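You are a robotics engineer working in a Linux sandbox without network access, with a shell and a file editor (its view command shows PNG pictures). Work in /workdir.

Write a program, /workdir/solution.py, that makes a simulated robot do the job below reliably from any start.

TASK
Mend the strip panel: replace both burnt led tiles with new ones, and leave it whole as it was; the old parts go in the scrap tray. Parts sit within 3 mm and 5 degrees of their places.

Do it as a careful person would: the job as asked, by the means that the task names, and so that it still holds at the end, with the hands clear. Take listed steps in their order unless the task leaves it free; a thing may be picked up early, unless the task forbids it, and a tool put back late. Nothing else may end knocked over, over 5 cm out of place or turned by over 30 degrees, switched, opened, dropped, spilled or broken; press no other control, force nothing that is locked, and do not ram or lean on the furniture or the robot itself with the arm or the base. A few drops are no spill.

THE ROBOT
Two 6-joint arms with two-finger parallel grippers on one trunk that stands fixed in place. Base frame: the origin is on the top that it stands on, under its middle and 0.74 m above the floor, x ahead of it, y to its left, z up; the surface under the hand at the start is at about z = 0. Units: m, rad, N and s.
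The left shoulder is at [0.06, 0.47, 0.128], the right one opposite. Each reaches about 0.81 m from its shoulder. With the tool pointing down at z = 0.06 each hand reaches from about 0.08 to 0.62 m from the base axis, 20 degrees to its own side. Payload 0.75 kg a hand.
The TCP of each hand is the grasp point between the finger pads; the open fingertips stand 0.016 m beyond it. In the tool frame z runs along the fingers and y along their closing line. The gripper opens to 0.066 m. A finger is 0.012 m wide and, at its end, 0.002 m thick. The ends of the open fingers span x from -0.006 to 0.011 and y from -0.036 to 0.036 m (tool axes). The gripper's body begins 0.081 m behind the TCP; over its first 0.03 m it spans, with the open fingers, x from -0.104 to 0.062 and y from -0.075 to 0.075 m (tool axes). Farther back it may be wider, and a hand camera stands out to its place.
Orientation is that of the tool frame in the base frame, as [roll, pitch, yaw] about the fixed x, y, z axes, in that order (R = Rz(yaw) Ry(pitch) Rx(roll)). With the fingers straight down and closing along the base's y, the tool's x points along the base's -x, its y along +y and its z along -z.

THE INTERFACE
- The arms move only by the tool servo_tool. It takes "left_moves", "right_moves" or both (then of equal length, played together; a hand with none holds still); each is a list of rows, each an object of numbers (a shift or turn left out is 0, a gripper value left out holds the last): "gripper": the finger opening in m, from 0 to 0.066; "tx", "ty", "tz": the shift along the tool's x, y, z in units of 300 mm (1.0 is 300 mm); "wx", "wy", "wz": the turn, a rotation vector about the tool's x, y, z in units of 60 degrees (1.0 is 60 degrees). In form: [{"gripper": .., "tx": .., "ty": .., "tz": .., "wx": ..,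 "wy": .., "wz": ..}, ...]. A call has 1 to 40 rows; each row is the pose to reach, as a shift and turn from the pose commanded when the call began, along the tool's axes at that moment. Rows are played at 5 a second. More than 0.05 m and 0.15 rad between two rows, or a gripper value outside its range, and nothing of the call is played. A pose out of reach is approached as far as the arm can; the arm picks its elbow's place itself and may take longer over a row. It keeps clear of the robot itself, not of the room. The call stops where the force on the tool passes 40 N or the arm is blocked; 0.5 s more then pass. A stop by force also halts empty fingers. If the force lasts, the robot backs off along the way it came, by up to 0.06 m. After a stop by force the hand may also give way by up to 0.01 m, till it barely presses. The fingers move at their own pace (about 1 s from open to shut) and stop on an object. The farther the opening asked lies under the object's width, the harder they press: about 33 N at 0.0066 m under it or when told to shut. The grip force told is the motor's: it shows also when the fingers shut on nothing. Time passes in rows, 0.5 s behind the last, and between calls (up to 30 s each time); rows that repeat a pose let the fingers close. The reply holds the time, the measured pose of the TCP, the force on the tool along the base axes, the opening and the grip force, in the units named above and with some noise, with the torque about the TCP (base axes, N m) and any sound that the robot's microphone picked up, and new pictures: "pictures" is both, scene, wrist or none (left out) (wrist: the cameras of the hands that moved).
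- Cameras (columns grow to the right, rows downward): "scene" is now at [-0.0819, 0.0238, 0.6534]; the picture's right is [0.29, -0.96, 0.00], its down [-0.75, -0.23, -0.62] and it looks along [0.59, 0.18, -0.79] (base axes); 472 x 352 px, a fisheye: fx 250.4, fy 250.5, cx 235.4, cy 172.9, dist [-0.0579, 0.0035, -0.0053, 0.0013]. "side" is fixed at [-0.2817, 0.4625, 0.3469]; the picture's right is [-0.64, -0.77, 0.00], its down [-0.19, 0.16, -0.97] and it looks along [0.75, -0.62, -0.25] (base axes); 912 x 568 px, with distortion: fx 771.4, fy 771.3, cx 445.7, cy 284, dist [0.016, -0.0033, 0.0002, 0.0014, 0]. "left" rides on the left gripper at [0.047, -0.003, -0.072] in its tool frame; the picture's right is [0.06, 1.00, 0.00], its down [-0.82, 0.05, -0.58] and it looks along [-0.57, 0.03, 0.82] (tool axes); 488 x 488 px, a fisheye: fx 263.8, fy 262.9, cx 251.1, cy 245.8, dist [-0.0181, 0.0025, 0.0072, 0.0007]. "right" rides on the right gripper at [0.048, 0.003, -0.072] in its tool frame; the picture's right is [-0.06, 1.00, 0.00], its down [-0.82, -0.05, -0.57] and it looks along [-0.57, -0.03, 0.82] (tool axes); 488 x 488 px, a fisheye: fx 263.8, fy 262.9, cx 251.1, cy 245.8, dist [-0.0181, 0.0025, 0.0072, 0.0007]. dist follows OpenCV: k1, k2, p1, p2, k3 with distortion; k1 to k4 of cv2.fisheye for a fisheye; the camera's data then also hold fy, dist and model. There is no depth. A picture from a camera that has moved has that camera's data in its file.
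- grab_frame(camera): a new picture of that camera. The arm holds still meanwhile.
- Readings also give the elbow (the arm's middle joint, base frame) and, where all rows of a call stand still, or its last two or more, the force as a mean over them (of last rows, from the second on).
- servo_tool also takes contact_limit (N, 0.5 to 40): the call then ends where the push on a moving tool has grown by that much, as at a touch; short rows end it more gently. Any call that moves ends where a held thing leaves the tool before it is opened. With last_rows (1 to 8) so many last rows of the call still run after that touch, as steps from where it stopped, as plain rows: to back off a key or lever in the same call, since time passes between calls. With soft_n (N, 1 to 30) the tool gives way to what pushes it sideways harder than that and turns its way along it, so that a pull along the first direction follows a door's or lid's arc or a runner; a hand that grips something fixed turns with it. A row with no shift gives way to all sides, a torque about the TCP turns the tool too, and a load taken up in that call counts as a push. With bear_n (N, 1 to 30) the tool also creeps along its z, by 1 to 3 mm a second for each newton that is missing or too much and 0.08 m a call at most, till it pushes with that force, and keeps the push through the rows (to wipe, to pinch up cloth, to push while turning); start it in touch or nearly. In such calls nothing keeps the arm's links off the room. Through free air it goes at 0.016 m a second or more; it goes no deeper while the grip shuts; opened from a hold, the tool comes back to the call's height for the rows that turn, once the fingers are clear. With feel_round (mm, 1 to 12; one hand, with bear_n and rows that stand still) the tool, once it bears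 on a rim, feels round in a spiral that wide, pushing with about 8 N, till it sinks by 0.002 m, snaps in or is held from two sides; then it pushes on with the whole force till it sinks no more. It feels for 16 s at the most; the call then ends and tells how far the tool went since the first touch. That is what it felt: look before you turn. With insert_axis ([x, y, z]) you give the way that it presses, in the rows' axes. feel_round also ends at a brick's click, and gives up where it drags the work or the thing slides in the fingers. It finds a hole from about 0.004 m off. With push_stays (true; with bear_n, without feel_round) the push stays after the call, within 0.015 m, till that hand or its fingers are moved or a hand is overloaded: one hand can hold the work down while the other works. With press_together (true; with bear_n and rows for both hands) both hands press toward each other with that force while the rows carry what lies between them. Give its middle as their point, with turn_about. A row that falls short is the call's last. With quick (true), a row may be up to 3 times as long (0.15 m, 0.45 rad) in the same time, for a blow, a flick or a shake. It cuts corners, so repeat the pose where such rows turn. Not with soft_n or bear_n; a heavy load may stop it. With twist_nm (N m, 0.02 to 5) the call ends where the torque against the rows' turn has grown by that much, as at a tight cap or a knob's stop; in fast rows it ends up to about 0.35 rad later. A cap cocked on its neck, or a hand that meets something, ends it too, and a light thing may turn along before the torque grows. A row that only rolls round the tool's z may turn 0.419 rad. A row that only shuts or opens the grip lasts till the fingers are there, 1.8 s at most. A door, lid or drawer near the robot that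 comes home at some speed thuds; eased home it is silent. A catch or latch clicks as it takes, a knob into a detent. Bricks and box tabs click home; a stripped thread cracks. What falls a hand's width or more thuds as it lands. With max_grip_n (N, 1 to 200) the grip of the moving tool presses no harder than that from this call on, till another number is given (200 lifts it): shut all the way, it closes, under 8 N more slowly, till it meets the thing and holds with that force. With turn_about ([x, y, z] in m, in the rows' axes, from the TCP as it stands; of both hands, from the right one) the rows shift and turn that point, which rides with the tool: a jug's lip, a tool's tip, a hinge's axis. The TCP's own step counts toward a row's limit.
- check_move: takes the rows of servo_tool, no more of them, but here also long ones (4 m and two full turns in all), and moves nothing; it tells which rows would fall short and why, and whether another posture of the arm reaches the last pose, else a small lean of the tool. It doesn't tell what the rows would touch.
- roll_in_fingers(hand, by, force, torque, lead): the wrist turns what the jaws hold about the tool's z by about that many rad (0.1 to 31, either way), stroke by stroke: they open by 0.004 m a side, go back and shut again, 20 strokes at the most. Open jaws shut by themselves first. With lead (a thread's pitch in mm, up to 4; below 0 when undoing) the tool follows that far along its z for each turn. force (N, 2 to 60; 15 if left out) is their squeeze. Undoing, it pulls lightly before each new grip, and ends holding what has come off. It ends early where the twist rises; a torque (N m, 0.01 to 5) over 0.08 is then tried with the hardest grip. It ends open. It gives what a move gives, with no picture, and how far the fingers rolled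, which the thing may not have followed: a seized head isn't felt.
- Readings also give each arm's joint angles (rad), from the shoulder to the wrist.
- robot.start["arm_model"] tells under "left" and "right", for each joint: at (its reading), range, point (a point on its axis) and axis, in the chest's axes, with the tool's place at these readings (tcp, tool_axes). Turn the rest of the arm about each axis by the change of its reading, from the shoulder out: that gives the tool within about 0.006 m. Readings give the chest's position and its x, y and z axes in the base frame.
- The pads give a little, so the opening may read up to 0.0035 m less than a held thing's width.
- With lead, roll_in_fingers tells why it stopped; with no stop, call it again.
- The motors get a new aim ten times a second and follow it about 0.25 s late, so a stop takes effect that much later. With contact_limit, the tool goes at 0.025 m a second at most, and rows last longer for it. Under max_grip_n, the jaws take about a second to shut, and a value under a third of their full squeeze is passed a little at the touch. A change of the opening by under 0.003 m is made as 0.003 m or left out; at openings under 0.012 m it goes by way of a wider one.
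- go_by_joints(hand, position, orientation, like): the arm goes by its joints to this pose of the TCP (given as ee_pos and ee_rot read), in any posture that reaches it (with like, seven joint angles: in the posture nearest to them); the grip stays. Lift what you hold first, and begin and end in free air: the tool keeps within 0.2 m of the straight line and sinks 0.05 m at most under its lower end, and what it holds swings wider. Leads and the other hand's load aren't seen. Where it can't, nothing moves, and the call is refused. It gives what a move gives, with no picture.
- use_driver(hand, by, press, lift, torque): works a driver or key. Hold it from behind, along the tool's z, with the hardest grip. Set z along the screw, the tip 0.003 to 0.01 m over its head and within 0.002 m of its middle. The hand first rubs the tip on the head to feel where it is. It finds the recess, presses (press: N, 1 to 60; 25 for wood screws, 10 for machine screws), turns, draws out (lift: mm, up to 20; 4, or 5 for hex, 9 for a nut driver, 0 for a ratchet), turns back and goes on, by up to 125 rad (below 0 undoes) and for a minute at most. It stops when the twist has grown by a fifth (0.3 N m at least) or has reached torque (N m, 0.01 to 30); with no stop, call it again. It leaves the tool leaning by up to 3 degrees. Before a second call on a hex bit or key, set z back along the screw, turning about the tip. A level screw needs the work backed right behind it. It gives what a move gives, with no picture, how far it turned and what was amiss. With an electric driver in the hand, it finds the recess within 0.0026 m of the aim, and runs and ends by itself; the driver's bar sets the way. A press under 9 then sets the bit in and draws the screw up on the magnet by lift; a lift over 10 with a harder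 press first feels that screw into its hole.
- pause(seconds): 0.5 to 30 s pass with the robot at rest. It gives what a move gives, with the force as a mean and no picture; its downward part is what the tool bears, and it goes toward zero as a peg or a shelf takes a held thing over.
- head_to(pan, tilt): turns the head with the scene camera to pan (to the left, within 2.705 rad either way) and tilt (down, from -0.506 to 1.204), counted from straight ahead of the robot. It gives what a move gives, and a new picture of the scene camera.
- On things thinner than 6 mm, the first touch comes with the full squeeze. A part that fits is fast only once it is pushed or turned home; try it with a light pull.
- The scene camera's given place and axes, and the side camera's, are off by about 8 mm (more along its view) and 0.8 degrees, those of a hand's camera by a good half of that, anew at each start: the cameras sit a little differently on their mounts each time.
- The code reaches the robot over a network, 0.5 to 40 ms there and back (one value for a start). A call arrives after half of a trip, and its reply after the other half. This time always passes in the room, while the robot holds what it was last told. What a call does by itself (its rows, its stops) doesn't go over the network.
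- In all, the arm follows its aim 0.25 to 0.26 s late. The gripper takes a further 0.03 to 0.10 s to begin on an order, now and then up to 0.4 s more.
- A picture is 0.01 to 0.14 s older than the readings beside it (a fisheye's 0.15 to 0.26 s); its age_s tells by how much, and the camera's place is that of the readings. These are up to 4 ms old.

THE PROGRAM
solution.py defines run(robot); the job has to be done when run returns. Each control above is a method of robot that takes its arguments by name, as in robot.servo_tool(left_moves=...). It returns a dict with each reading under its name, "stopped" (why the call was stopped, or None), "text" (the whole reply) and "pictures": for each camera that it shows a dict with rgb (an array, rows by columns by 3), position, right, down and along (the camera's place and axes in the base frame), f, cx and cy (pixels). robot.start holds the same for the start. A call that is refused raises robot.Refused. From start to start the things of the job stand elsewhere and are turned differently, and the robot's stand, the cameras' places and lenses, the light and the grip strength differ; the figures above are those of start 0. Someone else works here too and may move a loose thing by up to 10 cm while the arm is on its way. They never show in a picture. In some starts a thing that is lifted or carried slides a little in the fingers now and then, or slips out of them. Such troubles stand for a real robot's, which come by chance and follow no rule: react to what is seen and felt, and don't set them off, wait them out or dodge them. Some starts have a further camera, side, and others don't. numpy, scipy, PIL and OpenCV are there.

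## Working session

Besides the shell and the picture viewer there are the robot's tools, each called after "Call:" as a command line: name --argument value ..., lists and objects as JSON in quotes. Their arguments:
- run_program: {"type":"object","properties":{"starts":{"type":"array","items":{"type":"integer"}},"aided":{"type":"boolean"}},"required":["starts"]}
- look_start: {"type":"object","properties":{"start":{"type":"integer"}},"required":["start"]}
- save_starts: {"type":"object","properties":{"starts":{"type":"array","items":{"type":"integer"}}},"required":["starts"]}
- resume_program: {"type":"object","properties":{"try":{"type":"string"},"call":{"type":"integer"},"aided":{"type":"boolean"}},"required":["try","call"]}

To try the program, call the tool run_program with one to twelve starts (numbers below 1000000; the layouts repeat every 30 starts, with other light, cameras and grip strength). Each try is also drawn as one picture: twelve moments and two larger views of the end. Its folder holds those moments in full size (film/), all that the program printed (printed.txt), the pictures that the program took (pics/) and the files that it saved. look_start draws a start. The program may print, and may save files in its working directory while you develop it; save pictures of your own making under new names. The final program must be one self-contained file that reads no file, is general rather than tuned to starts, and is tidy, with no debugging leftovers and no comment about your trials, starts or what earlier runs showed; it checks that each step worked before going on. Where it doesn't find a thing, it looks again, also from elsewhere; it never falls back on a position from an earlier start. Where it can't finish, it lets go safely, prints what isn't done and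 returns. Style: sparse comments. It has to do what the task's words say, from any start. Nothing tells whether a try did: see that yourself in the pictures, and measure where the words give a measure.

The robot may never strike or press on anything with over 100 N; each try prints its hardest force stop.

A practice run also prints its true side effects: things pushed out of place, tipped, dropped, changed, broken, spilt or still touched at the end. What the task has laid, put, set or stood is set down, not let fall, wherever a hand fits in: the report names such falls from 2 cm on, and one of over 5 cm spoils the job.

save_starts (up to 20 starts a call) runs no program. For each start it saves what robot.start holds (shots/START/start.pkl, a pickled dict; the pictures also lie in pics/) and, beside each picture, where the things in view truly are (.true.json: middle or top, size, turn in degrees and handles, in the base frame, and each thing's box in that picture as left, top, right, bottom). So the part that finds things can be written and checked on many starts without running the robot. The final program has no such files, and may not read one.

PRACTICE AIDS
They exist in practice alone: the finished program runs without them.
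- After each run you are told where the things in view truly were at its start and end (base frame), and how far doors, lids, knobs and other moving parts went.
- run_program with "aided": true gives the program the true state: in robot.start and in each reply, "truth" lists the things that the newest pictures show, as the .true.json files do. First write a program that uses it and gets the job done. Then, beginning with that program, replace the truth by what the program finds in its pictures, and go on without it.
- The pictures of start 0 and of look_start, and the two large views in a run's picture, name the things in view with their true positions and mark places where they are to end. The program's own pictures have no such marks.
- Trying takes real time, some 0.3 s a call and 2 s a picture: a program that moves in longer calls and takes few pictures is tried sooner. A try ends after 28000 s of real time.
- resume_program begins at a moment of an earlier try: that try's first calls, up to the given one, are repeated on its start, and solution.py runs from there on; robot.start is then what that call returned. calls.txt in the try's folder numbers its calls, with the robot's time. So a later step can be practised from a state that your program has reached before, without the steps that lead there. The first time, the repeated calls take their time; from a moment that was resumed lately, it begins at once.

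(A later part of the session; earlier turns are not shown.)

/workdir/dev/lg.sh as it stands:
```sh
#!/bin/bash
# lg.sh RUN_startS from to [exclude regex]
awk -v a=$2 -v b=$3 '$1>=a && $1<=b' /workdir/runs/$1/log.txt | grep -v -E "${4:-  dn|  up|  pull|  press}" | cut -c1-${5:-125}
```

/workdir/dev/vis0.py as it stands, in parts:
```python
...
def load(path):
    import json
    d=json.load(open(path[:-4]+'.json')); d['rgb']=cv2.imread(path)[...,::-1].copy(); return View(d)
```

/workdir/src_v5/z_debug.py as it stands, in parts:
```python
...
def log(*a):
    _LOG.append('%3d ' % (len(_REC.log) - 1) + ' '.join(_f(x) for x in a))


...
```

Call:
run_program --starts '[411093,698745,107,467840,897087,442,333113,848,949,334032,625816,573378]'

```text
start 411093: the program ran to its end; ended at 592 s after 538 calls; force stops 0; side effects: none; picture: runs/027_start411093/film.png
truly, at the start (base frame, m): led tile middle [0.31, 0.036, 0.044], turned -90.0 degrees; led tile middle [0.392, 0.075, 0.008], turned -153.0 degrees; led tile middle [0.31, -0.041, 0.044], turned -90.0 degrees; led tile middle [0.31, -0.079, 0.044], turned -90.0 degrees; led tile middle [0.31, -0.118, 0.044], turned -90.0 degrees; led tile middle [0.152, 0.231, 0.008], turned -34.0 degrees; louvred mask middle [0.31, -0.002, 0.046], turned -90.0 degrees; louvred mask middle [0.31, -0.118, 0.046], turned -90.0 degrees; burnt led tile middle [0.31, -0.002, 0.044], turned -90.0 degrees; burnt led tile middle [0.31, -0.156, 0.044], turned -90.0 degrees; scrap tray inside top [0.33, -0.335, 0.004], turned -90.0 degrees; scrap tray middle [0.33, -0.335, 0.013], turned -90.0 degrees; leaflet middle [0.57, -0.062, 0.133], turned -89.0 degrees
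truly, at the end (base frame, m): led tile middle [0.31, 0.036, 0.044], turned -90.0 degrees; led tile middle [0.31, -0.002, 0.044], turned 90.0 degrees; led tile middle [0.31, -0.041, 0.044], turned -90.0 degrees; led tile middle [0.31, -0.079, 0.044], turned -90.0 degrees; led tile middle [0.31, -0.118, 0.044], turned -90.0 degrees; led tile middle [0.31, -0.156, 0.044], turned 90.0 degrees; louvred mask middle [0.31, -0.002, 0.046], turned -90.0 degrees; louvred mask middle [0.31, -0.118, 0.046], turned -90.0 degrees; burnt led tile middle [0.33, -0.363, 0.012], turned -90.0 degrees; burnt led tile middle [0.329, -0.308, 0.012], turned -90.0 degrees; scrap tray inside top [0.33, -0.335, 0.004], turned -90.0 degrees; long green bar middle [0.362, 0.475, 0.009], turned -88.0 degrees; blue driver middle [0.36, 0.425, 0.01], turned -89.0 degrees; long green bar middle [0.362, 0.525, 0.009], turned -91.0 degrees; long green bar middle [0.265, 0.475, 0.009], turned -94.0 degrees; short green bar middle [0.265, 0.425, 0.009], turned -2.0 degrees
 []
DONE ['154 fit the part is gone', '203 fit the plug is crosswise to its socket'] real 1889 s

start 698745: the program ran to its end; ended at 473 s after 446 calls; force stops 0; side effects: none; picture: runs/027_start698745/film.png
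truly, at the start (base frame, m): led tile middle [0.31, 0.086, 0.044], turned -90.0 degrees; led tile middle [0.38, 0.238, 0.008], turned -96.0 degrees; led tile middle [0.31, 0.009, 0.044], turned -90.0 degrees; led tile middle [0.31, -0.029, 0.044], turned -90.0 degrees; led tile middle [0.31, -0.068, 0.044], turned -90.0 degrees; led tile middle [0.386, 0.138, 0.008], turned 53.0 degrees; louvred mask middle [0.31, 0.048, 0.046], turned -90.0 degrees; louvred mask middle [0.31, -0.068, 0.046], turned -90.0 degrees; burnt led tile middle [0.31, 0.048, 0.044], turned -90.0 degrees; burnt led tile middle [0.31, -0.106, 0.044], turned -90.0 degrees; scrap tray inside top [0.33, -0.285, 0.004], turned -90.0 degrees; leaflet middle [0.564, 0.081, 0.133], turned -98.0 degrees; scrap tray middle [0.33, -0.285, 0.013], turned -90.0 degrees; blue driver middle [0.36, 0.475, 0.01], turned -89.0 degrees
truly, at the end (base frame, m): led tile middle [0.31, 0.086, 0.044], turned -90.0 degrees; led tile middle [0.31, -0.106, 0.044], turned 90.0 degrees; led tile middle [0.31, 0.009, 0.044], turned -90.0 degrees; led tile middle [0.31, -0.029, 0.044], turned -90.0 degrees; led tile middle [0.31, -0.068, 0.044], turned -90.0 degrees; led tile middle [0.31, 0.048, 0.044], turned -90.0 degrees; louvred mask middle [0.31, 0.048, 0.046], turned -90.0 degrees; louvred mask middle [0.31, -0.068, 0.046], turned -90.0 degrees; burnt led tile middle [0.329, -0.314, 0.012], turned -90.0 degrees; burnt led tile middle [0.33, -0.256, 0.012], turned -89.0 degrees; scrap tray inside top [0.33, -0.285, 0.004], turned -90.0 degrees; blue driver middle [0.36, 0.475, 0.01], turned -89.0 degrees; long green bar middle [0.362, 0.525, 0.009], turned -88.0 degrees; short green bar middle [0.265, 0.475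, 0.009], turned -2.0 degrees; long green bar middle [0.265, 0.525, 0.009], turned -94.0 degrees; long green bar middle [0.362, 0.575, 0.009], turned -91.0 degrees
 []
DONE [] real 1560 s

start 107: the program ran to its end; ended at 596 s after 571 calls; force stops 0; side effects: none; picture: runs/027_start107/film.png
truly, at the start (base frame, m): led tile middle [0.26, 0.036, 0.044], turned -90.0 degrees; led tile middle [0.261, 0.271, 0.008], turned 0.0 degrees; led tile middle [0.26, -0.041, 0.044], turned -90.0 degrees; led tile middle [0.26, -0.079, 0.044], turned -90.0 degrees; led tile middle [0.26, -0.118, 0.044], turned -90.0 degrees; led tile middle [0.322, 0.118, 0.008], turned 74.0 degrees; louvred mask middle [0.26, -0.002, 0.046], turned -90.0 degrees; louvred mask middle [0.26, -0.118, 0.046], turned -90.0 degrees; burnt led tile middle [0.26, -0.002, 0.044], turned -90.0 degrees; burnt led tile middle [0.26, -0.156, 0.044], turned -90.0 degrees; scrap tray inside top [0.28, -0.335, 0.004], turned -90.0 degrees; leaflet middle [0.507, -0.153, 0.133], turned -89.0 degrees; scrap tray middle [0.28, -0.335, 0.013], turned -90.0 degrees
truly, at the end (base frame, m): led tile middle [0.26, 0.036, 0.044], turned -90.0 degrees; led tile middle [0.26, -0.002, 0.044], turned -90.0 degrees; led tile middle [0.26, -0.041, 0.044], turned -90.0 degrees; led tile middle [0.26, -0.079, 0.044], turned -90.0 degrees; led tile middle [0.26, -0.118, 0.044], turned -90.0 degrees; led tile middle [0.26, -0.156, 0.044], turned 90.0 degrees; louvred mask middle [0.26, -0.002, 0.046], turned -90.0 degrees; louvred mask middle [0.26, -0.118, 0.046], turned -90.0 degrees; burnt led tile middle [0.278, -0.365, 0.012], turned -90.0 degrees; burnt led tile middle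 [0.278, -0.308, 0.012], turned -90.0 degrees; scrap tray inside top [0.28, -0.335, 0.004], turned -90.0 degrees; long green bar middle [0.312, 0.475, 0.009], turned -88.0 degrees; blue driver middle [0.31, 0.425, 0.01], turned -89.0 degrees; long green bar middle [0.312, 0.525, 0.009], turned -91.0 degrees; black visor middle [0.395, 0.535, 0.021], turned -88.0 degrees; short green bar middle [0.312, 0.575, 0.009], turned 2.0 degrees
 []
DONE ['183 fit the plug is crosswise to its socket', '449 fit the plug is crosswise to its socket'] real 1961 s

start 467840: the program ran to its end; ended at 571 s after 542 calls; force stops 0; side effects: none; picture: runs/027_start467840/film.png
truly, at the start (base frame, m): led tile middle [0.26, 0.086, 0.044], turned -90.0 degrees; led tile middle [0.161, 0.063, 0.008], turned 176.0 degrees; led tile middle [0.26, 0.009, 0.044], turned -90.0 degrees; led tile middle [0.26, -0.029, 0.044], turned -90.0 degrees; led tile middle [0.26, -0.068, 0.044], turned -90.0 degrees; led tile middle [0.341, 0.148, 0.008], turned 96.0 degrees; louvred mask middle [0.26, 0.048, 0.046], turned -90.0 degrees; louvred mask middle [0.26, -0.068, 0.046], turned -90.0 degrees; burnt led tile middle [0.26, 0.048, 0.044], turned -90.0 degrees; burnt led tile middle [0.26, -0.106, 0.044], turned -90.0 degrees; scrap tray inside top [0.28, -0.285, 0.004], turned -90.0 degrees; scrap tray middle [0.28, -0.285, 0.013], turned -90.0 degrees; leaflet middle [0.527, 0.033, 0.133], turned -89.0 degrees
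truly, at the end (base frame, m): led tile middle [0.26, 0.086, 0.044], turned -90.0 degrees; led tile middle [0.26, -0.106, 0.044], turned 90.0 degrees; led tile middle [0.26, 0.009, 0.044], turned -90.0 degrees; led tile middle [0.26, -0.029, 0.044], turned -90.0 degrees; led tile middle [0.26, -0.068, 0.044], turned -90.0 degrees; led tile middle [0.26, 0.048, 0.044], turned 90.0 degrees; louvred mask middle [0.26, 0.048, 0.046], turned -90.0 degrees; louvred mask middle [0.26, -0.068, 0.046], turned -90.0 degrees; burnt led tile middle [0.279, -0.311, 0.012], turned 90.0 degrees; burnt led tile middle [0.281, -0.257, 0.012], turned -90.0 degrees; scrap tray inside top [0.28, -0.285, 0.004], turned -90.0 degrees; blue driver middle [0.31, 0.475, 0.01], turned -89.0 degrees; long green bar middle [0.312, 0.525, 0.009], turned -88.0 degrees; long green bar middle [0.312, 0.575, 0.009], turned -91.0 degrees; short green bar middle [0.215, 0.475, 0.009], turned -2.0 degrees; black visor middle [0.395, 0.585, 0.021], turned -88.0 degrees
 []
DONE ['162 fit the plug is crosswise to its socket', '426 fit the plug is crosswise to its socket'] real 1904 s

start 897087: the program ran to its end; ended at 502 s after 477 calls; force stops 0; side effects: none; picture: runs/027_start897087/film.png
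truly, at the start (base frame, m): led tile middle [0.31, 0.086, 0.044], turned -90.0 degrees; led tile middle [0.18, 0.073, 0.008], turned -164.0 degrees; led tile middle [0.31, 0.009, 0.044], turned -90.0 degrees; led tile middle [0.31, -0.029, 0.044], turned -90.0 degrees; led tile middle [0.31, -0.068, 0.044], turned -90.0 degrees; led tile middle [0.405, -0.135, 0.008], turned 1.0 degrees; louvred mask middle [0.31, 0.048, 0.046], turned -90.0 degrees; louvred mask middle [0.31, -0.068, 0.046], turned -90.0 degrees; burnt led tile middle [0.31, 0.048, 0.044], turned -90.0 degrees; burnt led tile middle [0.31, -0.106, 0.044], turned -90.0 degrees; scrap tray inside top [0.33, -0.285, 0.004], turned -90.0 degrees; scrap tray middle [0.33, -0.285, 0.013], turned -90.0 degrees; leaflet middle [0.588, -0.041, 0.133], turned -87.0 degrees; blue driver middle [0.36, 0.475, 0.01], turned -89.0 degrees; short green bar middle [0.265, 0.475, 0.009], turned -2.0 degrees
truly, at the end (base frame, m): led tile middle [0.31, 0.086, 0.044], turned -90.0 degrees; led tile middle [0.31, 0.048, 0.044], turned 90.0 degrees; led tile middle [0.31, 0.009, 0.044], turned -90.0 degrees; led tile middle [0.31, -0.029, 0.044], turned -90.0 degrees; led tile middle [0.31, -0.068, 0.044], turned -90.0 degrees; led tile middle [0.31, -0.106, 0.044], turned -90.0 degrees; louvred mask middle [0.31, 0.048, 0.046], turned -90.0 degrees; louvred mask middle [0.31, -0.068, 0.046], turned -90.0 degrees; burnt led tile middle [0.33, -0.315, 0.012], turned -90.0 degrees; burnt led tile middle [0.327, -0.257, 0.012], turned -90.0 degrees; scrap tray inside top [0.33, -0.285, 0.004], turned -90.0 degrees; blue driver middle [0.36, 0.475, 0.01], turned -89.0 degrees; long green bar middle [0.362,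 0.525, 0.009], turned -88.0 degrees; short green bar middle [0.265, 0.475, 0.009], turned -2.0 degrees; long green bar middle [0.265, 0.525, 0.009], turned -94.0 degrees; long green bar middle [0.362, 0.575, 0.009], turned -91.0 degrees
 []
DONE ['362 fit the plug is crosswise to its socket'] real 1672 s

start 442: the program ran to its end; ended at 548 s after 521 calls; force stops 0; side effects: none; picture: runs/027_start442/film.png
truly, at the start (base frame, m): led tile middle [0.31, 0.086, 0.044], turned -90.0 degrees; led tile middle [0.217, 0.142, 0.008], turned 143.0 degrees; led tile middle [0.31, 0.009, 0.044], turned -90.0 degrees; led tile middle [0.31, -0.029, 0.044], turned -90.0 degrees; led tile middle [0.31, -0.068, 0.044], turned -90.0 degrees; led tile middle [0.41, 0.118, 0.008], turned -91.0 degrees; louvred mask middle [0.31, 0.048, 0.046], turned -90.0 degrees; louvred mask middle [0.31, -0.068, 0.046], turned -90.0 degrees; burnt led tile middle [0.31, 0.048, 0.044], turned -90.0 degrees; burnt led tile middle [0.31, -0.106, 0.044], turned -90.0 degrees; scrap tray inside top [0.33, -0.285, 0.004], turned -90.0 degrees; scrap tray middle [0.33, -0.285, 0.013], turned -90.0 degrees; leaflet middle [0.628, -0.085, 0.133], turned -86.0 degrees; blue driver middle [0.36, 0.475, 0.01], turned -89.0 degrees
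truly, at the end (base frame, m): led tile middle [0.31, 0.086, 0.044], turned -90.0 degrees; led tile middle [0.31, -0.106, 0.044], turned 90.0 degrees; led tile middle [0.31, 0.009, 0.044], turned -90.0 degrees; led tile middle [0.31, -0.029, 0.044], turned -90.0 degrees; led tile middle [0.31, -0.068, 0.044], turned -90.0 degrees; led tile middle [0.31, 0.048, 0.044], turned -90.0 degrees; louvred mask middle [0.31, 0.048, 0.046], turned -90.0 degrees; louvred mask middle [0.31, -0.068, 0.046], turned -90.0 degrees; burnt led tile middle [0.328, -0.322, 0.012], turned -90.0 degrees; burnt led tile middle [0.329, -0.259, 0.012], turned -90.0 degrees; scrap tray inside top [0.33, -0.285, 0.004], turned -90.0 degrees; blue driver middle [0.36, 0.475, 0.01], turned -89.0 degrees; long green bar middle [0.362, 0.525, 0.009], turned -88.0 degrees; short green bar middle [0.265, 0.475, 0.009], turned -2.0 degrees; long green bar middle [0.362, 0.575, 0.009], turned -91.0 degrees; long green bar middle [0.265, 0.525, 0.009], turned -94.0 degrees
 []
DONE ['198 fit the plug is crosswise to its socket'] real 1802 s

start 333113: the program ran to its end; ended at 554 s after 530 calls; force stops 0; side effects: none; picture: runs/027_start333113/film.png
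truly, at the start (base frame, m): led tile middle [0.31, -0.014, 0.044], turned -90.0 degrees; led tile middle [0.19, -0.028, 0.008], turned -90.0 degrees; led tile middle [0.31, -0.091, 0.044], turned -90.0 degrees; led tile middle [0.31, -0.129, 0.044], turned -90.0 degrees; led tile middle [0.31, -0.168, 0.044], turned -90.0 degrees; led tile middle [0.469, 0.134, 0.008], turned 159.0 degrees; louvred mask middle [0.31, -0.052, 0.046], turned -90.0 degrees; louvred mask middle [0.31, -0.168, 0.046], turned -90.0 degrees; burnt led tile middle [0.31, -0.052, 0.044], turned -90.0 degrees; burnt led tile middle [0.31, -0.206, 0.044], turned -90.0 degrees; scrap tray inside top [0.33, -0.385, 0.004], turned -90.0 degrees; black visor middle [0.445, 0.485, 0.021], turned -88.0 degrees; long green bar middle [0.362, 0.475, 0.009], turned -91.0 degrees; long green bar middle [0.362, 0.425, 0.009], turned -88.0 degrees; short green bar middle [0.362, 0.525, 0.009], turned 2.0 degrees; scrap tray middle [0.33, -0.385, 0.013], turned -90.0 degrees
truly, at the end (base frame, m): led tile middle [0.31, -0.014, 0.044], turned -90.0 degrees; led tile middle [0.31, -0.206, 0.044], turned -90.0 degrees; led tile middle [0.31, -0.091, 0.044], turned -90.0 degrees; led tile middle [0.31, -0.129, 0.044], turned -90.0 degrees; led tile middle [0.31, -0.168, 0.044], turned -90.0 degrees; led tile middle [0.31, -0.052, 0.044], turned -90.0 degrees; louvred mask middle [0.31, -0.052, 0.046], turned -90.0 degrees; louvred mask middle [0.31, -0.168, 0.046], turned -90.0 degrees; burnt led tile middle [0.327, -0.416, 0.012], turned -90.0 degrees; burnt led tile middle [0.33, -0.358, 0.012], turned -90.0 degrees; scrap tray inside top [0.33, -0.385, 0.004], turned -90.0 degrees; long green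 bar middle [0.362, 0.475, 0.009], turned -91.0 degrees; long green bar middle [0.362, 0.425, 0.009], turned -88.0 degrees; black visor middle [0.445, 0.485, 0.021], turned -88.0 degrees; short green bar middle [0.362, 0.525, 0.009], turned 2.0 degrees; blue driver middle [0.36, 0.375, 0.01], turned -89.0 degrees
 []
DONE ["325 fit the panel's LEDs are not in sight", '405 fit the plug is crosswise to its socket'] real 1817 s

start 848: the program ran to its end; ended at 475 s after 442 calls; force stops 0; side effects: none; picture: runs/027_start848/film.png
truly, at the start (base frame, m): led tile middle [0.26, 0.036, 0.044], turned -90.0 degrees; led tile middle [0.361, 0.199, 0.008], turned 48.0 degrees; led tile middle [0.26, -0.041, 0.044], turned -90.0 degrees; led tile middle [0.26, -0.079, 0.044], turned -90.0 degrees; led tile middle [0.26, -0.118, 0.044], turned -90.0 degrees; led tile middle [0.114, -0.022, 0.008], turned 145.0 degrees; louvred mask middle [0.26, -0.002, 0.046], turned -90.0 degrees; louvred mask middle [0.26, -0.118, 0.046], turned -90.0 degrees; burnt led tile middle [0.26, -0.002, 0.044], turned -90.0 degrees; burnt led tile middle [0.26, -0.156, 0.044], turned -90.0 degrees; scrap tray inside top [0.28, -0.335, 0.004], turned -90.0 degrees; scrap tray middle [0.28, -0.335, 0.013], turned -90.0 degrees; leaflet middle [0.547, -0.106, 0.133], turned -87.0 degrees; blue driver middle [0.31, 0.425, 0.01], turned -89.0 degrees
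truly, at the end (base frame, m): led tile middle [0.26, 0.036, 0.044], turned -90.0 degrees; led tile middle [0.26, -0.002, 0.044], turned 90.0 degrees; led tile middle [0.26, -0.041, 0.044], turned -90.0 degrees; led tile middle [0.26, -0.079, 0.044], turned -90.0 degrees; led tile middle [0.26, -0.118, 0.044], turned -90.0 degrees; led tile middle [0.26, -0.156, 0.044], turned -90.0 degrees; louvred mask middle [0.26, -0.002, 0.046], turned -90.0 degrees; louvred mask middle [0.26, -0.118, 0.046], turned -90.0 degrees; burnt led tile middle [0.278, -0.361, 0.012], turned 90.0 degrees; burnt led tile middle [0.281, -0.307, 0.012], turned -90.0 degrees; scrap tray inside top [0.28, -0.335, 0.004], turned -90.0 degrees; long green bar middle [0.312, 0.475, 0.009], turned -88.0 degrees; blue driver middle [0.31, 0.425, 0.01], turned -89.0 degrees; long green bar middle [0.312, 0.525, 0.009], turned -91.0 degrees; black visor middle [0.395, 0.535, 0.021], turned -88.0 degrees; short green bar middle [0.312, 0.575, 0.009], turned 2.0 degrees
 []
DONE [] real 1618 s

start 949: the program ran to its end; ended at 509 s after 485 calls; force stops 0; side effects: none; picture: runs/027_start949/film.png
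truly, at the start (base frame, m): led tile middle [0.26, 0.086, 0.044], turned -90.0 degrees; led tile middle [0.386, 0.151, 0.008], turned -34.0 degrees; led tile middle [0.26, 0.009, 0.044], turned -90.0 degrees; led tile middle [0.26, -0.029, 0.044], turned -90.0 degrees; led tile middle [0.26, -0.068, 0.044], turned -90.0 degrees; led tile middle [0.185, 0.22, 0.008], turned 8.0 degrees; louvred mask middle [0.26, 0.048, 0.046], turned -90.0 degrees; louvred mask middle [0.26, -0.068, 0.046], turned -90.0 degrees; burnt led tile middle [0.26, 0.048, 0.044], turned -90.0 degrees; burnt led tile middle [0.26, -0.106, 0.044], turned -90.0 degrees; scrap tray inside top [0.28, -0.285, 0.004], turned -90.0 degrees; leaflet middle [0.553, 0.022, 0.133], turned -94.0 degrees; scrap tray middle [0.28, -0.285, 0.013], turned -90.0 degrees
truly, at the end (base frame, m): led tile middle [0.26, 0.086, 0.044], turned -90.0 degrees; led tile middle [0.26, 0.048, 0.044], turned 90.0 degrees; led tile middle [0.26, 0.009, 0.044], turned -90.0 degrees; led tile middle [0.26, -0.029, 0.044], turned -90.0 degrees; led tile middle [0.26, -0.068, 0.044], turned -90.0 degrees; led tile middle [0.26, -0.106, 0.044], turned 90.0 degrees; louvred mask middle [0.26, 0.048, 0.046], turned -90.0 degrees; louvred mask middle [0.26, -0.068, 0.046], turned -90.0 degrees; burnt led tile middle [0.28, -0.317, 0.012], turned -90.0 degrees; burnt led tile middle [0.279, -0.258, 0.012], turned -90.0 degrees; scrap tray inside top [0.28, -0.285, 0.004], turned -90.0 degrees; blue driver middle [0.31, 0.475, 0.01], turned -89.0 degrees; long green bar middle [0.312, 0.525, 0.009], turned -88.0 degrees; black visor middle [0.395, 0.585, 0.021], turned -88.0 degrees; long green bar middle [0.312, 0.575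, 0.009], turned -91.0 degrees; short green bar middle [0.215, 0.475, 0.009], turned -2.0 degrees
 []
DONE ['369 fit the plug is crosswise to its socket'] real 1715 s

start 334032: the program ran to its end; ended at 519 s after 483 calls; force stops 0; side effects: none; picture: runs/027_start334032/film.png
truly, at the start (base frame, m): led tile middle [0.31, 0.086, 0.044], turned -90.0 degrees; led tile middle [0.424, 0.029, 0.008], turned 168.0 degrees; led tile middle [0.31, 0.009, 0.044], turned -90.0 degrees; led tile middle [0.31, -0.029, 0.044], turned -90.0 degrees; led tile middle [0.31, -0.068, 0.044], turned -90.0 degrees; led tile middle [0.438, 0.156, 0.008], turned -128.0 degrees; louvred mask middle [0.31, 0.048, 0.046], turned -90.0 degrees; louvred mask middle [0.31, -0.068, 0.046], turned -90.0 degrees; burnt led tile middle [0.31, 0.048, 0.044], turned -90.0 degrees; burnt led tile middle [0.31, -0.106, 0.044], turned -90.0 degrees; scrap tray inside top [0.33, -0.285, 0.004], turned -90.0 degrees; scrap tray middle [0.33, -0.285, 0.013], turned -90.0 degrees; leaflet middle [0.61, 0.04, 0.133], turned -86.0 degrees; blue driver middle [0.36, 0.475, 0.01], turned -89.0 degrees; short green bar middle [0.265, 0.475, 0.009], turned -2.0 degrees
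truly, at the end (base frame, m): led tile middle [0.31, 0.086, 0.044], turned -90.0 degrees; led tile middle [0.31, -0.106, 0.044], turned 90.0 degrees; led tile middle [0.31, 0.009, 0.044], turned -90.0 degrees; led tile middle [0.31, -0.029, 0.044], turned -90.0 degrees; led tile middle [0.31, -0.068, 0.044], turned -90.0 degrees; led tile middle [0.31, 0.048, 0.044], turned 90.0 degrees; louvred mask middle [0.31, 0.048, 0.046], turned -90.0 degrees; louvred mask middle [0.31, -0.068, 0.046], turned -90.0 degrees; burnt led tile middle [0.328, -0.318, 0.012], turned -90.0 degrees; burnt led tile middle [0.33, -0.258, 0.012], turned -90.0 degrees; scrap tray inside top [0.33, -0.285, 0.004], turned -90.0 degrees; blue driver middle [0.36, 0.475, 0.01], turned -89.0 degrees; long green bar middle [0.362, 0.525, 0.009], turned -88.0 degrees; short green bar middle [0.265, 0.475, 0.009], turned -2.0 degrees; long green bar middle [0.362, 0.575, 0.009], turned -91.0 degrees; long green bar middle [0.265, 0.525, 0.009], turned -94.0 degrees
 []
DONE ['159 fit the plug is crosswise to its socket'] real 1722 s

start 625816: the program ran to its end; ended at 520 s after 472 calls; force stops 0; side effects: none; picture: runs/027_start625816/film.png
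truly, at the start (base frame, m): led tile middle [0.26, 0.036, 0.044], turned -90.0 degrees; led tile middle [0.11, 0.055, 0.008], turned 163.0 degrees; led tile middle [0.26, -0.041, 0.044], turned -90.0 degrees; led tile middle [0.26, -0.079, 0.044], turned -90.0 degrees; led tile middle [0.26, -0.118, 0.044], turned -90.0 degrees; led tile middle [0.16, -0.021, 0.008], turned -155.0 degrees; louvred mask middle [0.26, -0.002, 0.046], turned -90.0 degrees; louvred mask middle [0.26, -0.118, 0.046], turned -90.0 degrees; burnt led tile middle [0.26, -0.002, 0.044], turned -90.0 degrees; burnt led tile middle [0.26, -0.156, 0.044], turned -90.0 degrees; scrap tray inside top [0.28, -0.335, 0.004], turned -90.0 degrees; scrap tray middle [0.28, -0.335, 0.013], turned -90.0 degrees; leaflet middle [0.499, 0.072, 0.133], turned -101.0 degrees
truly, at the end (base frame, m): led tile middle [0.26, 0.036, 0.044], turned -90.0 degrees; led tile middle [0.26, -0.002, 0.044], turned -90.0 degrees; led tile middle [0.26, -0.041, 0.044], turned -90.0 degrees; led tile middle [0.26, -0.079, 0.044], turned -90.0 degrees; led tile middle [0.26, -0.118, 0.044], turned -90.0 degrees; led tile middle [0.26, -0.156, 0.044], turned 90.0 degrees; louvred mask middle [0.26, -0.002, 0.046], turned -90.0 degrees; louvred mask middle [0.26, -0.118, 0.046], turned -90.0 degrees; burnt led tile middle [0.281, -0.365, 0.012], turned 90.0 degrees; burnt led tile middle [0.278, -0.308, 0.012], turned -89.0 degrees; scrap tray inside top [0.281, -0.335, 0.004], turned -90.0 degrees; long green bar middle [0.312, 0.475, 0.009], turned -88.0 degrees; blue driver middle [0.31, 0.425, 0.01], turned -89.0 degrees; long green bar middle [0.312, 0.525, 0.009], turned -91.0 degrees; black visor middle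 [0.395, 0.535, 0.021], turned -88.0 degrees; long green bar middle [0.215, 0.475, 0.009], turned -93.0 degrees
 []
DONE ['152 fit the plug is crosswise to its socket'] real 1717 s

start 573378: the program ran to its end; ended at 450 s after 424 calls; force stops 0; side effects: none; picture: runs/027_start573378/film.png
truly, at the start (base frame, m): led tile middle [0.31, 0.086, 0.044], turned -90.0 degrees; led tile middle [0.163, -0.084, 0.008], turned -100.0 degrees; led tile middle [0.31, 0.009, 0.044], turned -90.0 degrees; led tile middle [0.31, -0.029, 0.044], turned -90.0 degrees; led tile middle [0.31, -0.068, 0.044], turned -90.0 degrees; led tile middle [0.285, 0.226, 0.008], turned 54.0 degrees; louvred mask middle [0.31, 0.048, 0.046], turned -90.0 degrees; louvred mask middle [0.31, -0.068, 0.046], turned -90.0 degrees; burnt led tile middle [0.31, 0.048, 0.044], turned -90.0 degrees; burnt led tile middle [0.31, -0.106, 0.044], turned -90.0 degrees; scrap tray inside top [0.33, -0.285, 0.004], turned -90.0 degrees; scrap tray middle [0.33, -0.285, 0.013], turned -90.0 degrees; leaflet middle [0.534, -0.083, 0.133], turned -94.0 degrees; blue driver middle [0.36, 0.475, 0.01], turned -89.0 degrees; short green bar middle [0.265, 0.475, 0.009], turned -2.0 degrees
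truly, at the end (base frame, m): led tile middle [0.31, 0.086, 0.044], turned -90.0 degrees; led tile middle [0.31, -0.106, 0.044], turned -90.0 degrees; led tile middle [0.31, 0.009, 0.044], turned -90.0 degrees; led tile middle [0.31, -0.029, 0.044], turned -90.0 degrees; led tile middle [0.31, -0.068, 0.044], turned -90.0 degrees; led tile middle [0.31, 0.048, 0.044], turned 90.0 degrees; louvred mask middle [0.31, 0.048, 0.046], turned -90.0 degrees; louvred mask middle [0.31, -0.068, 0.046], turned -90.0 degrees; burnt led tile middle [0.332, -0.315, 0.012], turned -90.0 degrees; burnt led tile middle [0.328, -0.257, 0.012], turned -90.0 degrees; scrap tray inside top [0.331, -0.286, 0.004], turned -89.0 degrees; blue driver middle [0.36, 0.475, 0.01], turned -89.0 degrees; short green bar middle [0.265, 0.475, 0.009], turned -2.0 degrees; long green bar middle [0.362, 0.525, 0.009], turned -88.0 degrees; long green bar middle [0.265, 0.525, 0.009], turned -94.0 degrees; long green bar middle [0.362, 0.575, 0.009], turned -91.0 degrees
 []
DONE [] real 1524 s
```

```bash
cd /workdir && wc -l solution.py && grep -c ADOPT runs/027_start*/log.txt; grep -E "ADOPT" runs/027_start*/log.txt; ls runs/027_start442 runs/027_start442/film | head -40; ls start0/pics; cat start0/pics/000_scene.true.json 2>/dev/null | head -c 1500
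```

```text
1341 solution.py
runs/027_start107/log.txt:0
runs/027_start333113/log.txt:0
runs/027_start334032/log.txt:0
runs/027_start411093/log.txt:1
runs/027_start442/log.txt:0
runs/027_start467840/log.txt:0
runs/027_start573378/log.txt:0
runs/027_start625816/log.txt:0
runs/027_start698745/log.txt:0
runs/027_start848/log.txt:0
runs/027_start897087/log.txt:0
runs/027_start949/log.txt:0
runs/027_start411093/log.txt:469   ADOPT [-0.029 -4.034 -0.0]
runs/027_start442:
calls.txt
film
film.png
log.pkl
log.txt
pics
printed.txt
solution.py

runs/027_start442/film:
00_0s.png
01_34s.png
02_55s.png
03_89s.png
04_122s.png
05_151s.png
06_209s.png
07_260s.png
08_351s.png
09_458s.png
10_508s.png
11_548s.png
000_left.json
000_left.png
000_right.json
000_right.png
000_scene.json
000_scene.png
000_side.json
000_side.png
```

View /workdir/runs/027_start949/film.png

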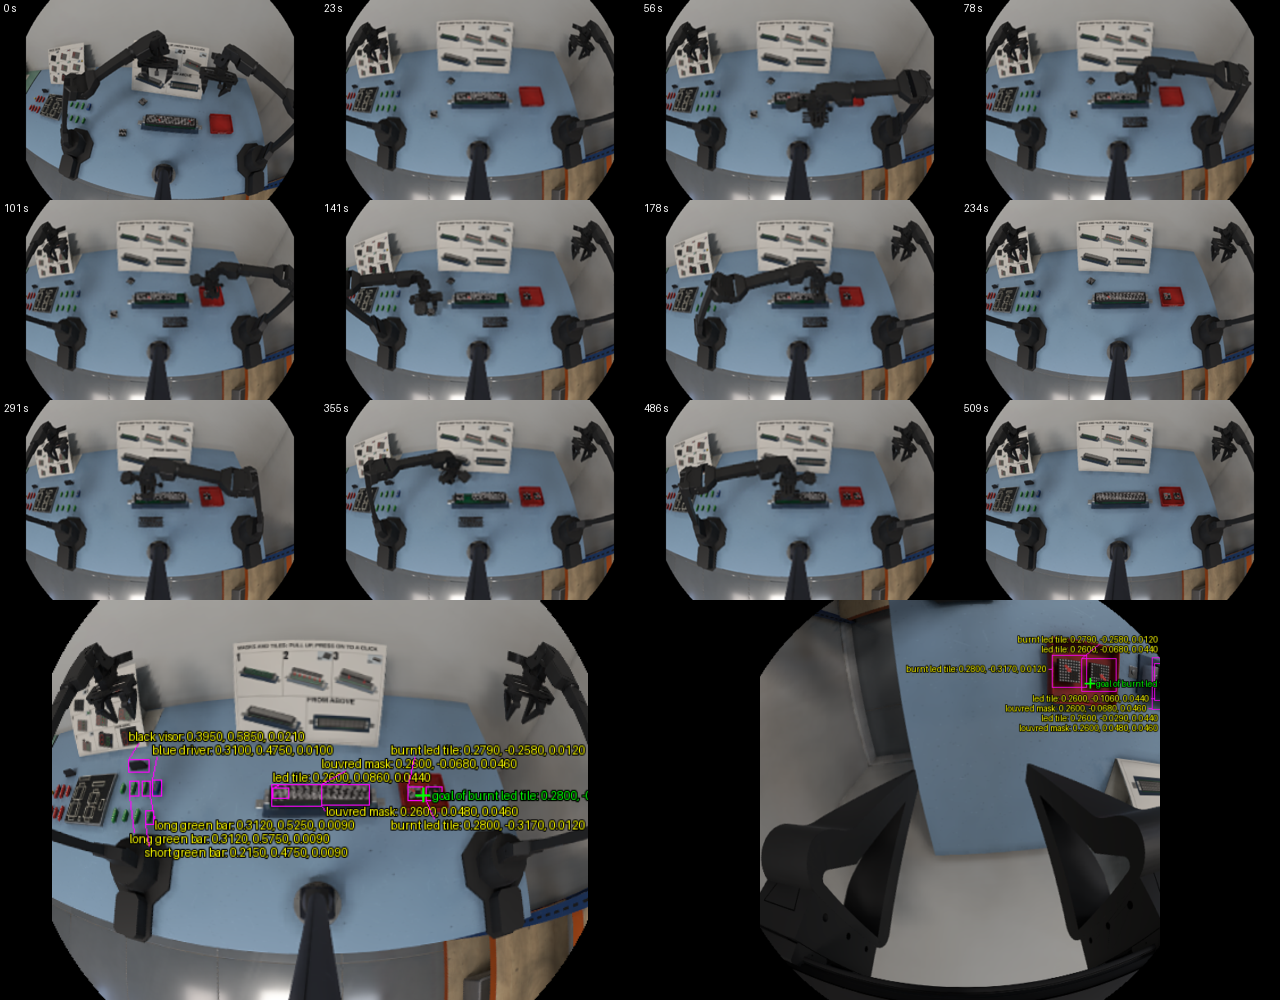

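```bash
cd /workdir && grep -n -E "spy tile 6|gauge|sight|STEP" runs/027_start949/log.txt | cut -c1-110 | head -40; cat dev/mp.py; grep -n ADOPT -B12 -A22 runs/027_start411093/log.txt | cut -c1-110
```

```text
3:  8 sight left [-8.2 -11.3 0.8|-1.2 1.5 -0.1] [47 64 64 64 53 64]
4: 11 sight left [0.3 0.2 -0.3|0.1 -0.1 0.2] [46 64 64 64 53 64]
7: 17 sight right [3.0 -20.8 -6.9|-3.8 -1.6 1.9] [51 64 64 64 53 60]
8: 20 sight right [0.7 -0.4 0.1|-0.1 0.3 -0.2] [51 64 64 64 53 51]
11: 20 STEP take off mask 1
13: 23 sight right [0.3 0.3 -0.3|0.1 -0.1 0.1] [51 64 64 64 53 62]
14: 26 sight right [0.2 -0.5 -0.2|-0.1 0.1 -0.1] [51 64 64 64 53 58]
34: 46 gauge 161 [0.7 0.5 -0.2|0.2 -0.0 -0.1] 666677677777777766666888
44: 62 STEP scrap tile 1
46: 65 sight right [-0.4 0.4 0.2|0.0 0.0 0.0] [53 64 64 64 53 17]
47: 68 sight right [0.6 -0.1 0.1|-0.1 -0.0 -0.1] [51 64 64 64 48 4]
69: 93 gauge 52 [0.3 -0.2 -0.2|0.4 -0.2 -0.1] 84547888
80:109 STEP fit a new tile 1
89:114 spy tile 64 0.000 [4.8 -4.7 1.1|-0.5 0.5 -1.0]
91:117 spy tile 64 0.000 [0.1 0.6 -0.2|-0.5 0.4 0.1]
101:131 gauge 61 [-0.9 0.2 -0.3|-0.3 -0.5 0.2] 88888885
102:131 sight left [0.0 -1.4 0.2|0.0 0.1 -0.4] [0 58 0 0 0 0]
103:135 sight left [-0.8 1.6 -0.3|0.1 0.1 0.3] [0 64 32 0 0 0]
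140:168 STEP put back mask 1
154:189 gauge 155 [-0.3 2.2 -1.7|-0.1 -0.2 0.0] 666666777777776666666777
155:189 sight right [-0.6 0.4 -1.8|-0.3 -0.3 0.1] [64 32 0 0 0 0]
182:219 STEP take off mask 2
184:222 sight left [1.0 -0.2 0.5|-0.2 -0.2 0.1] [64 64 64 64 53 64]
185:225 sight left [0.4 -0.1 -0.1|-0.0 -0.1 0.1] [58 64 64 64 53 64]
204:244 gauge 157 [0.1 -0.0 -0.1|-0.1 0.1 0.0] 888667677777777556666666
215:261 STEP scrap tile 5
217:265 sight right [0.6 -0.1 0.8|0.3 0.2 0.3] [0 0 58 64 54 64]
218:268 sight right [0.4 -0.2 0.0|-0.0 0.1 -0.1] [0 0 33 64 54 64]
240:293 gauge 58 [0.3 0.1 0.1|0.9 -0.3 -0.0] 88776868
255:313 STEP fit a new tile 5
264:318 spy tile 64 0.000 [0.7 -3.2 0.7|-0.5 -0.2 -2.7]
266:321 spy tile 64 0.000 [0.2 0.2 -0.3|-0.6 -0.2 0.1]
276:335 gauge 59 [-0.6 0.5 0.1|-0.3 -0.3 0.4] 47888888
277:335 sight left [-0.5 0.2 -0.3|0.0 -0.0 -0.2] [64 56 0 16 0 50]
278:339 sight left [0.1 0.1 0.2|-0.0 0.0 0.1] [49 56 57 24 0 64]
318:372 gauge 62 [0.0 -0.0 0.0|0.1 0.2 0.0] 77888888
329:386 spy tile 64 0.000 [-1.2 1.1 -0.0|-0.9 0.4 0.1]
331:389 spy tile 64 0.000 [0.4 0.2 -0.0|-0.2 0.4 -0.0]
340:402 gauge 62 [-1.9 0.0 -0.3|0.0 0.1 0.5] 88888886
341:402 sight left [-0.0 -0.1 -0.1|0.0 -0.0 0.0] [60 40 0 24 0 61]
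import sys,pickle,cv2,numpy as np
# mp.py cols scale RUN start:call ...
cols=int(sys.argv[1]); sc=float(sys.argv[2]); ims=[]; C={}
for a in sys.argv[4:]:
    s,n=a.split(':'); n=int(n)
    if s not in C: C={s:pickle.load(open('/workdir/runs/%s_start%s/log.pkl'%(sys.argv[3],s),'rb'))}
    L=C[s]
    while n<len(L)-1 and not L[n][2].get('pictures'): n+=1
    while not L[n][2].get('pictures'): n-=1
    a=np.asarray(list(L[n][2]['pictures'].values())[0]['rgb'])[...,::-1]
    a=cv2.copyMakeBorder(a,0,488-a.shape[0],0,488-a.shape[1],0)
    a=cv2.resize(a,None,fx=sc,fy=sc,interpolation=cv2.INTER_AREA if sc<1 else cv2.INTER_CUBIC); cv2.putText(a,'%s:%d'%(s,n),(3,14),0,0.5,(0,255,255),1); ims.append(a)
while len(ims)%cols: ims.append(0*ims[0])
cv2.imwrite('/workdir/tmp/a.png',np.vstack([np.hstack(ims[i:i+cols]) for i in range(0,len(ims),cols)]))
383-460   dn [0.2 0.6 11.6|0.6 0.3 -0.2] [-1.4 1.5 -0.1]
384-461   dn [0.4 -0.4 11.7|0.2 0.2 -0.2] [0.4 -0.1 -0.1]
385-461   dn [0.4 -0.4 11.7|0.2 0.2 -0.2] [0.4 -0.1 -0.1]
386-462   dn [0.9 -1.1 10.8|0.1 0.1 -0.2] [2.0 -3.4 0.8]
387-463   dn [0.3 -0.6 10.2|0.2 0.2 -0.2] [1.1 -0.3 1.1]
388-464   dn [0.1 0.2 9.9|0.3 0.3 -0.2] [-0.2 0.8 4.1]
389-465   dn [0.1 0.1 9.9|0.3 0.3 -0.2] [0.0 0.0 5.9]
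390-466   dn [0.2 -0.7 10.1|0.1 0.2 -0.2] [0.9 0.0 5.0]
391-467   dn [0.5 -1.1 10.0|-0.0 0.0 -0.2] [0.3 1.0 7.4]
392-467   touch [0.5 -1.1 10.0|-0.0 0.0 -0.2] [0.3 1.0 7.4]
393-468   wiggle -1.273 [1.2 -3.4 3.6]
394-469   wiggle -4.676 [-0.3 -2.7 -1.9]
395:469   ADOPT [-0.029 -4.034 -0.0]
396-470   dn [-0.9 -0.2 4.9|-0.4 0.2 -0.2] [-0.4 1.4 2.6]
397-470   dn [-0.9 -0.2 4.9|-0.4 0.2 -0.2] [-0.4 1.4 2.6]
398-471   dn [-0.9 -0.3 4.9|-0.4 0.2 -0.0] [0.4 1.7 3.5]
399-472   dn [-0.2 -1.4 4.4|-0.7 -0.0 -0.3] [-0.7 0.1 6.1]
400-473   dn [-0.0 -0.7 2.3|-0.8 -0.0 -0.3] [1.4 -1.4 1.4]
401-474   dn [0.1 -0.7 1.1|-0.9 -0.1 -0.4] [0.5 -1.1 5.3]
402-474 ENTRY True [0.1 -0.7 1.1|-0.9 -0.1 -0.4] [0.5 -1.1 5.3]
403-475   press 6 1.024 [-0.2 0.5 9.5]
404-476   press 10 0.928 [-0.2 -0.2 14.9]
405-477   press 14 0.928 [2.2 -3.2 18.1]
406-478   press 18 0.836 [2.4 -4.7 20.9]
407-479    >> heard: snap
408-479   press 22 0.137 [3.7 -5.9 22.6]
409-487 STEP put back mask 2
410-487 plan 1.865 0.093 left right
411-490 spy mask 0.753 [0.0 8.0 -0.6|-0.1 0.1 -0.0]
412-490 plan 1.879 0.134 left left
413-493 spy mask 0.775 [0.0 0.0 0.0|0.0 0.0 0.0]
414-494   dn [0.6 0.5 21.4|0.1 -0.2 -0.1] [1.1 0.8 2.3]
415-495   dn [0.7 -0.3 17.0|0.0 -0.1 -0.1] [-0.7 -1.3 1.0]
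416-496   dn [0.8 -0.1 12.0|0.1 -0.1 -0.1] [0.6 0.1 1.7]
417-497   dn [-0.9 -0.6 7.9|0.1 0.4 0.1] [0.5 -1.7 1.6]
```

```bash
cd /workdir && cat > tmp/close.py <<'E'
import pickle,sys,numpy as np,cv2
sys.path.insert(0,'/workdir')
L=pickle.load(open('runs/027_start949/log.pkl','rb'))
def pic(n):
    while not L[n][2].get('pictures'): n-=1
    return np.asarray(list(L[n][2]['pictures'].values())[0]['rgb'])[...,::-1]
ims=[]
for n,(cx,cy) in ((117,(250,230)),(321,(250,230)),(135,(250,230)),(339,(250,230)),(68,(250,230)),(268,(250,230))):
    a=pic(n)[cy-110:cy+110,cx-110:cx+110]
    a=np.clip(255*(a/255.)**0.7,0,255).astype(np.uint8)
    a=cv2.resize(a,None,fx=2.1,fy=2.1,interpolation=cv2.INTER_CUBIC); cv2.putText(a,str(n),(3,14),0,0.5,(0,255,255),1); ims.append(a)
cv2.imwrite('tmp/a.png',np.vstack([np.hstack(ims[:3]),np.hstack(ims[3:])]))
E
python3 tmp/close.py
```

```text
(no output)
```

View /workdir/tmp/a.png

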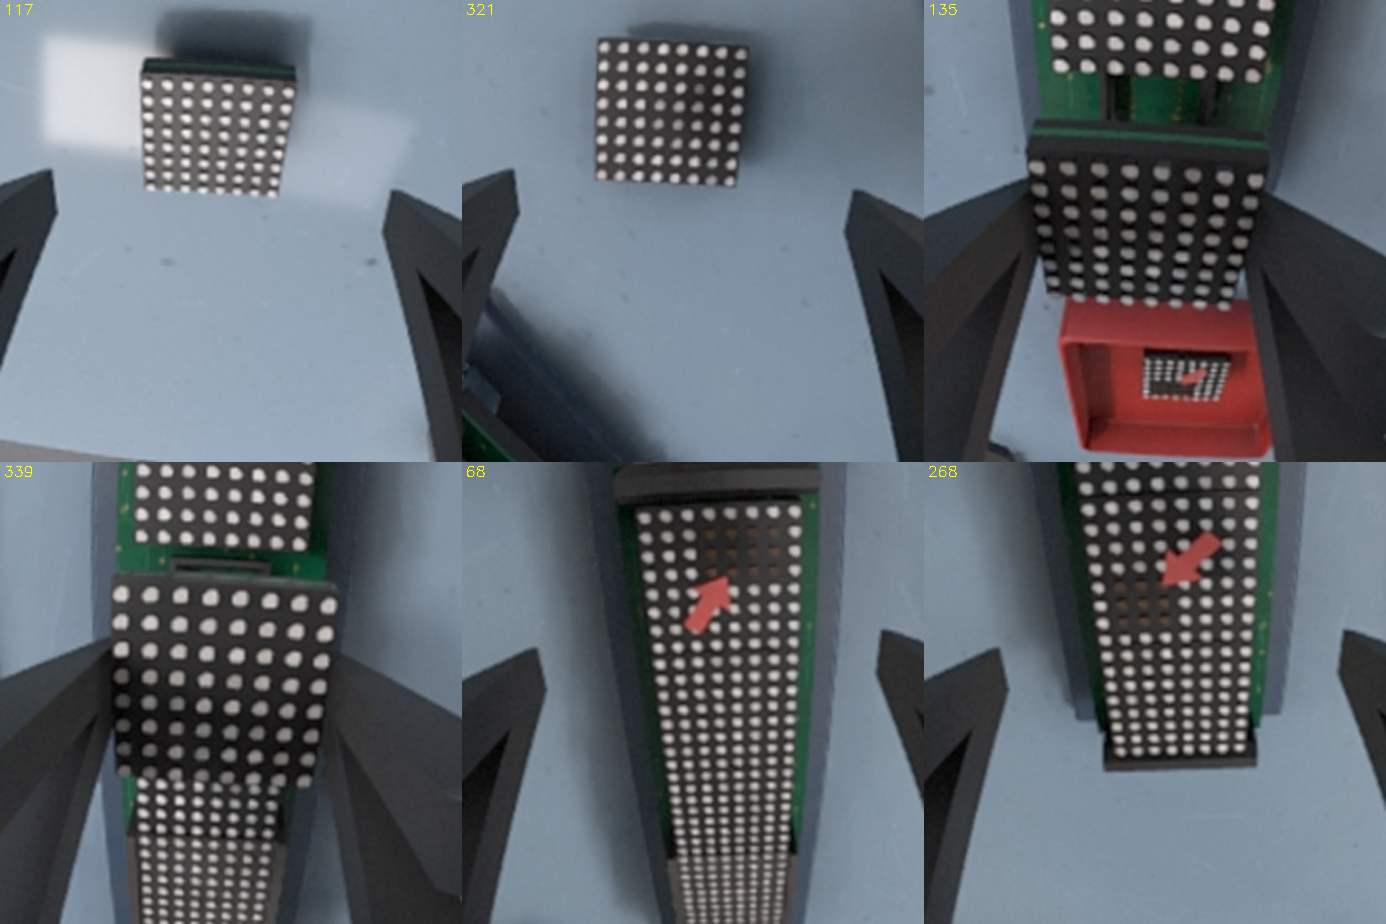

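```bash
cd /workdir && dev/lg.sh 027_start333113 295 345 | head -50; python3 dev/mp.py 3 0.9 027 333113:321 333113:325 333113:329; grep -h -c "not in sight" runs/02[3567]_start*/log.txt | sort | uniq -c
```

```text
301 tray 0.701 [0.318 -0.388 0.026] -0.502
303 spy tile 56 9.800 [-2.8 -0.8 -0.1|0.3 -0.5 0.1]
303 spy tile 24 58.900 [1.1 37.9 0.1|0.3 -0.0 0.4]
303 STEP fit a new tile 5
305 loose [0.868 0.455 0.132] [0.606 0.425 0.47] [0.584 0.348 0.475] [0.552 0.44 0.515] [0.531 0.252 0.525] [0.528 0.415 -0.1
305 plan 4.168 0.766 left left
305 plan 4.021 0.050 left left
305 plan 3.889 0.000 left left
305 plan 4.646 0.845 left left
305 plan 5.322 1.444 left left
305 plan 4.542 4.368 right right
305 plan 4.168 0.766 left left
308 spy tile 64 0.000 [-3.2 6.1 -1.5|0.1 0.5 4.0]
308 plan 4.043 0.641 left left
311 spy tile 64 0.000 [0.2 -0.3 -0.1|0.0 0.4 -0.0]
321 seize 0.036
325 gauge 63 [-1.0 -0.2 0.1|0.5 0.1 0.0] 78888888
325 SETBACK fit the panel's LEDs are not in sight
325 spot 1.739 [0.19 -0.02 0.018] -90.412
328 gauge 61 [-0.0 -0.1 -0.1|-0.2 0.0 -0.0] 58888888
335 lower [-0.2 -1.3 0.0|-0.7 -0.1 -0.5] 2 [0.5 0.7 10.0]
345 plan 0.177 0.004 right right
     47 0
      1 1
```

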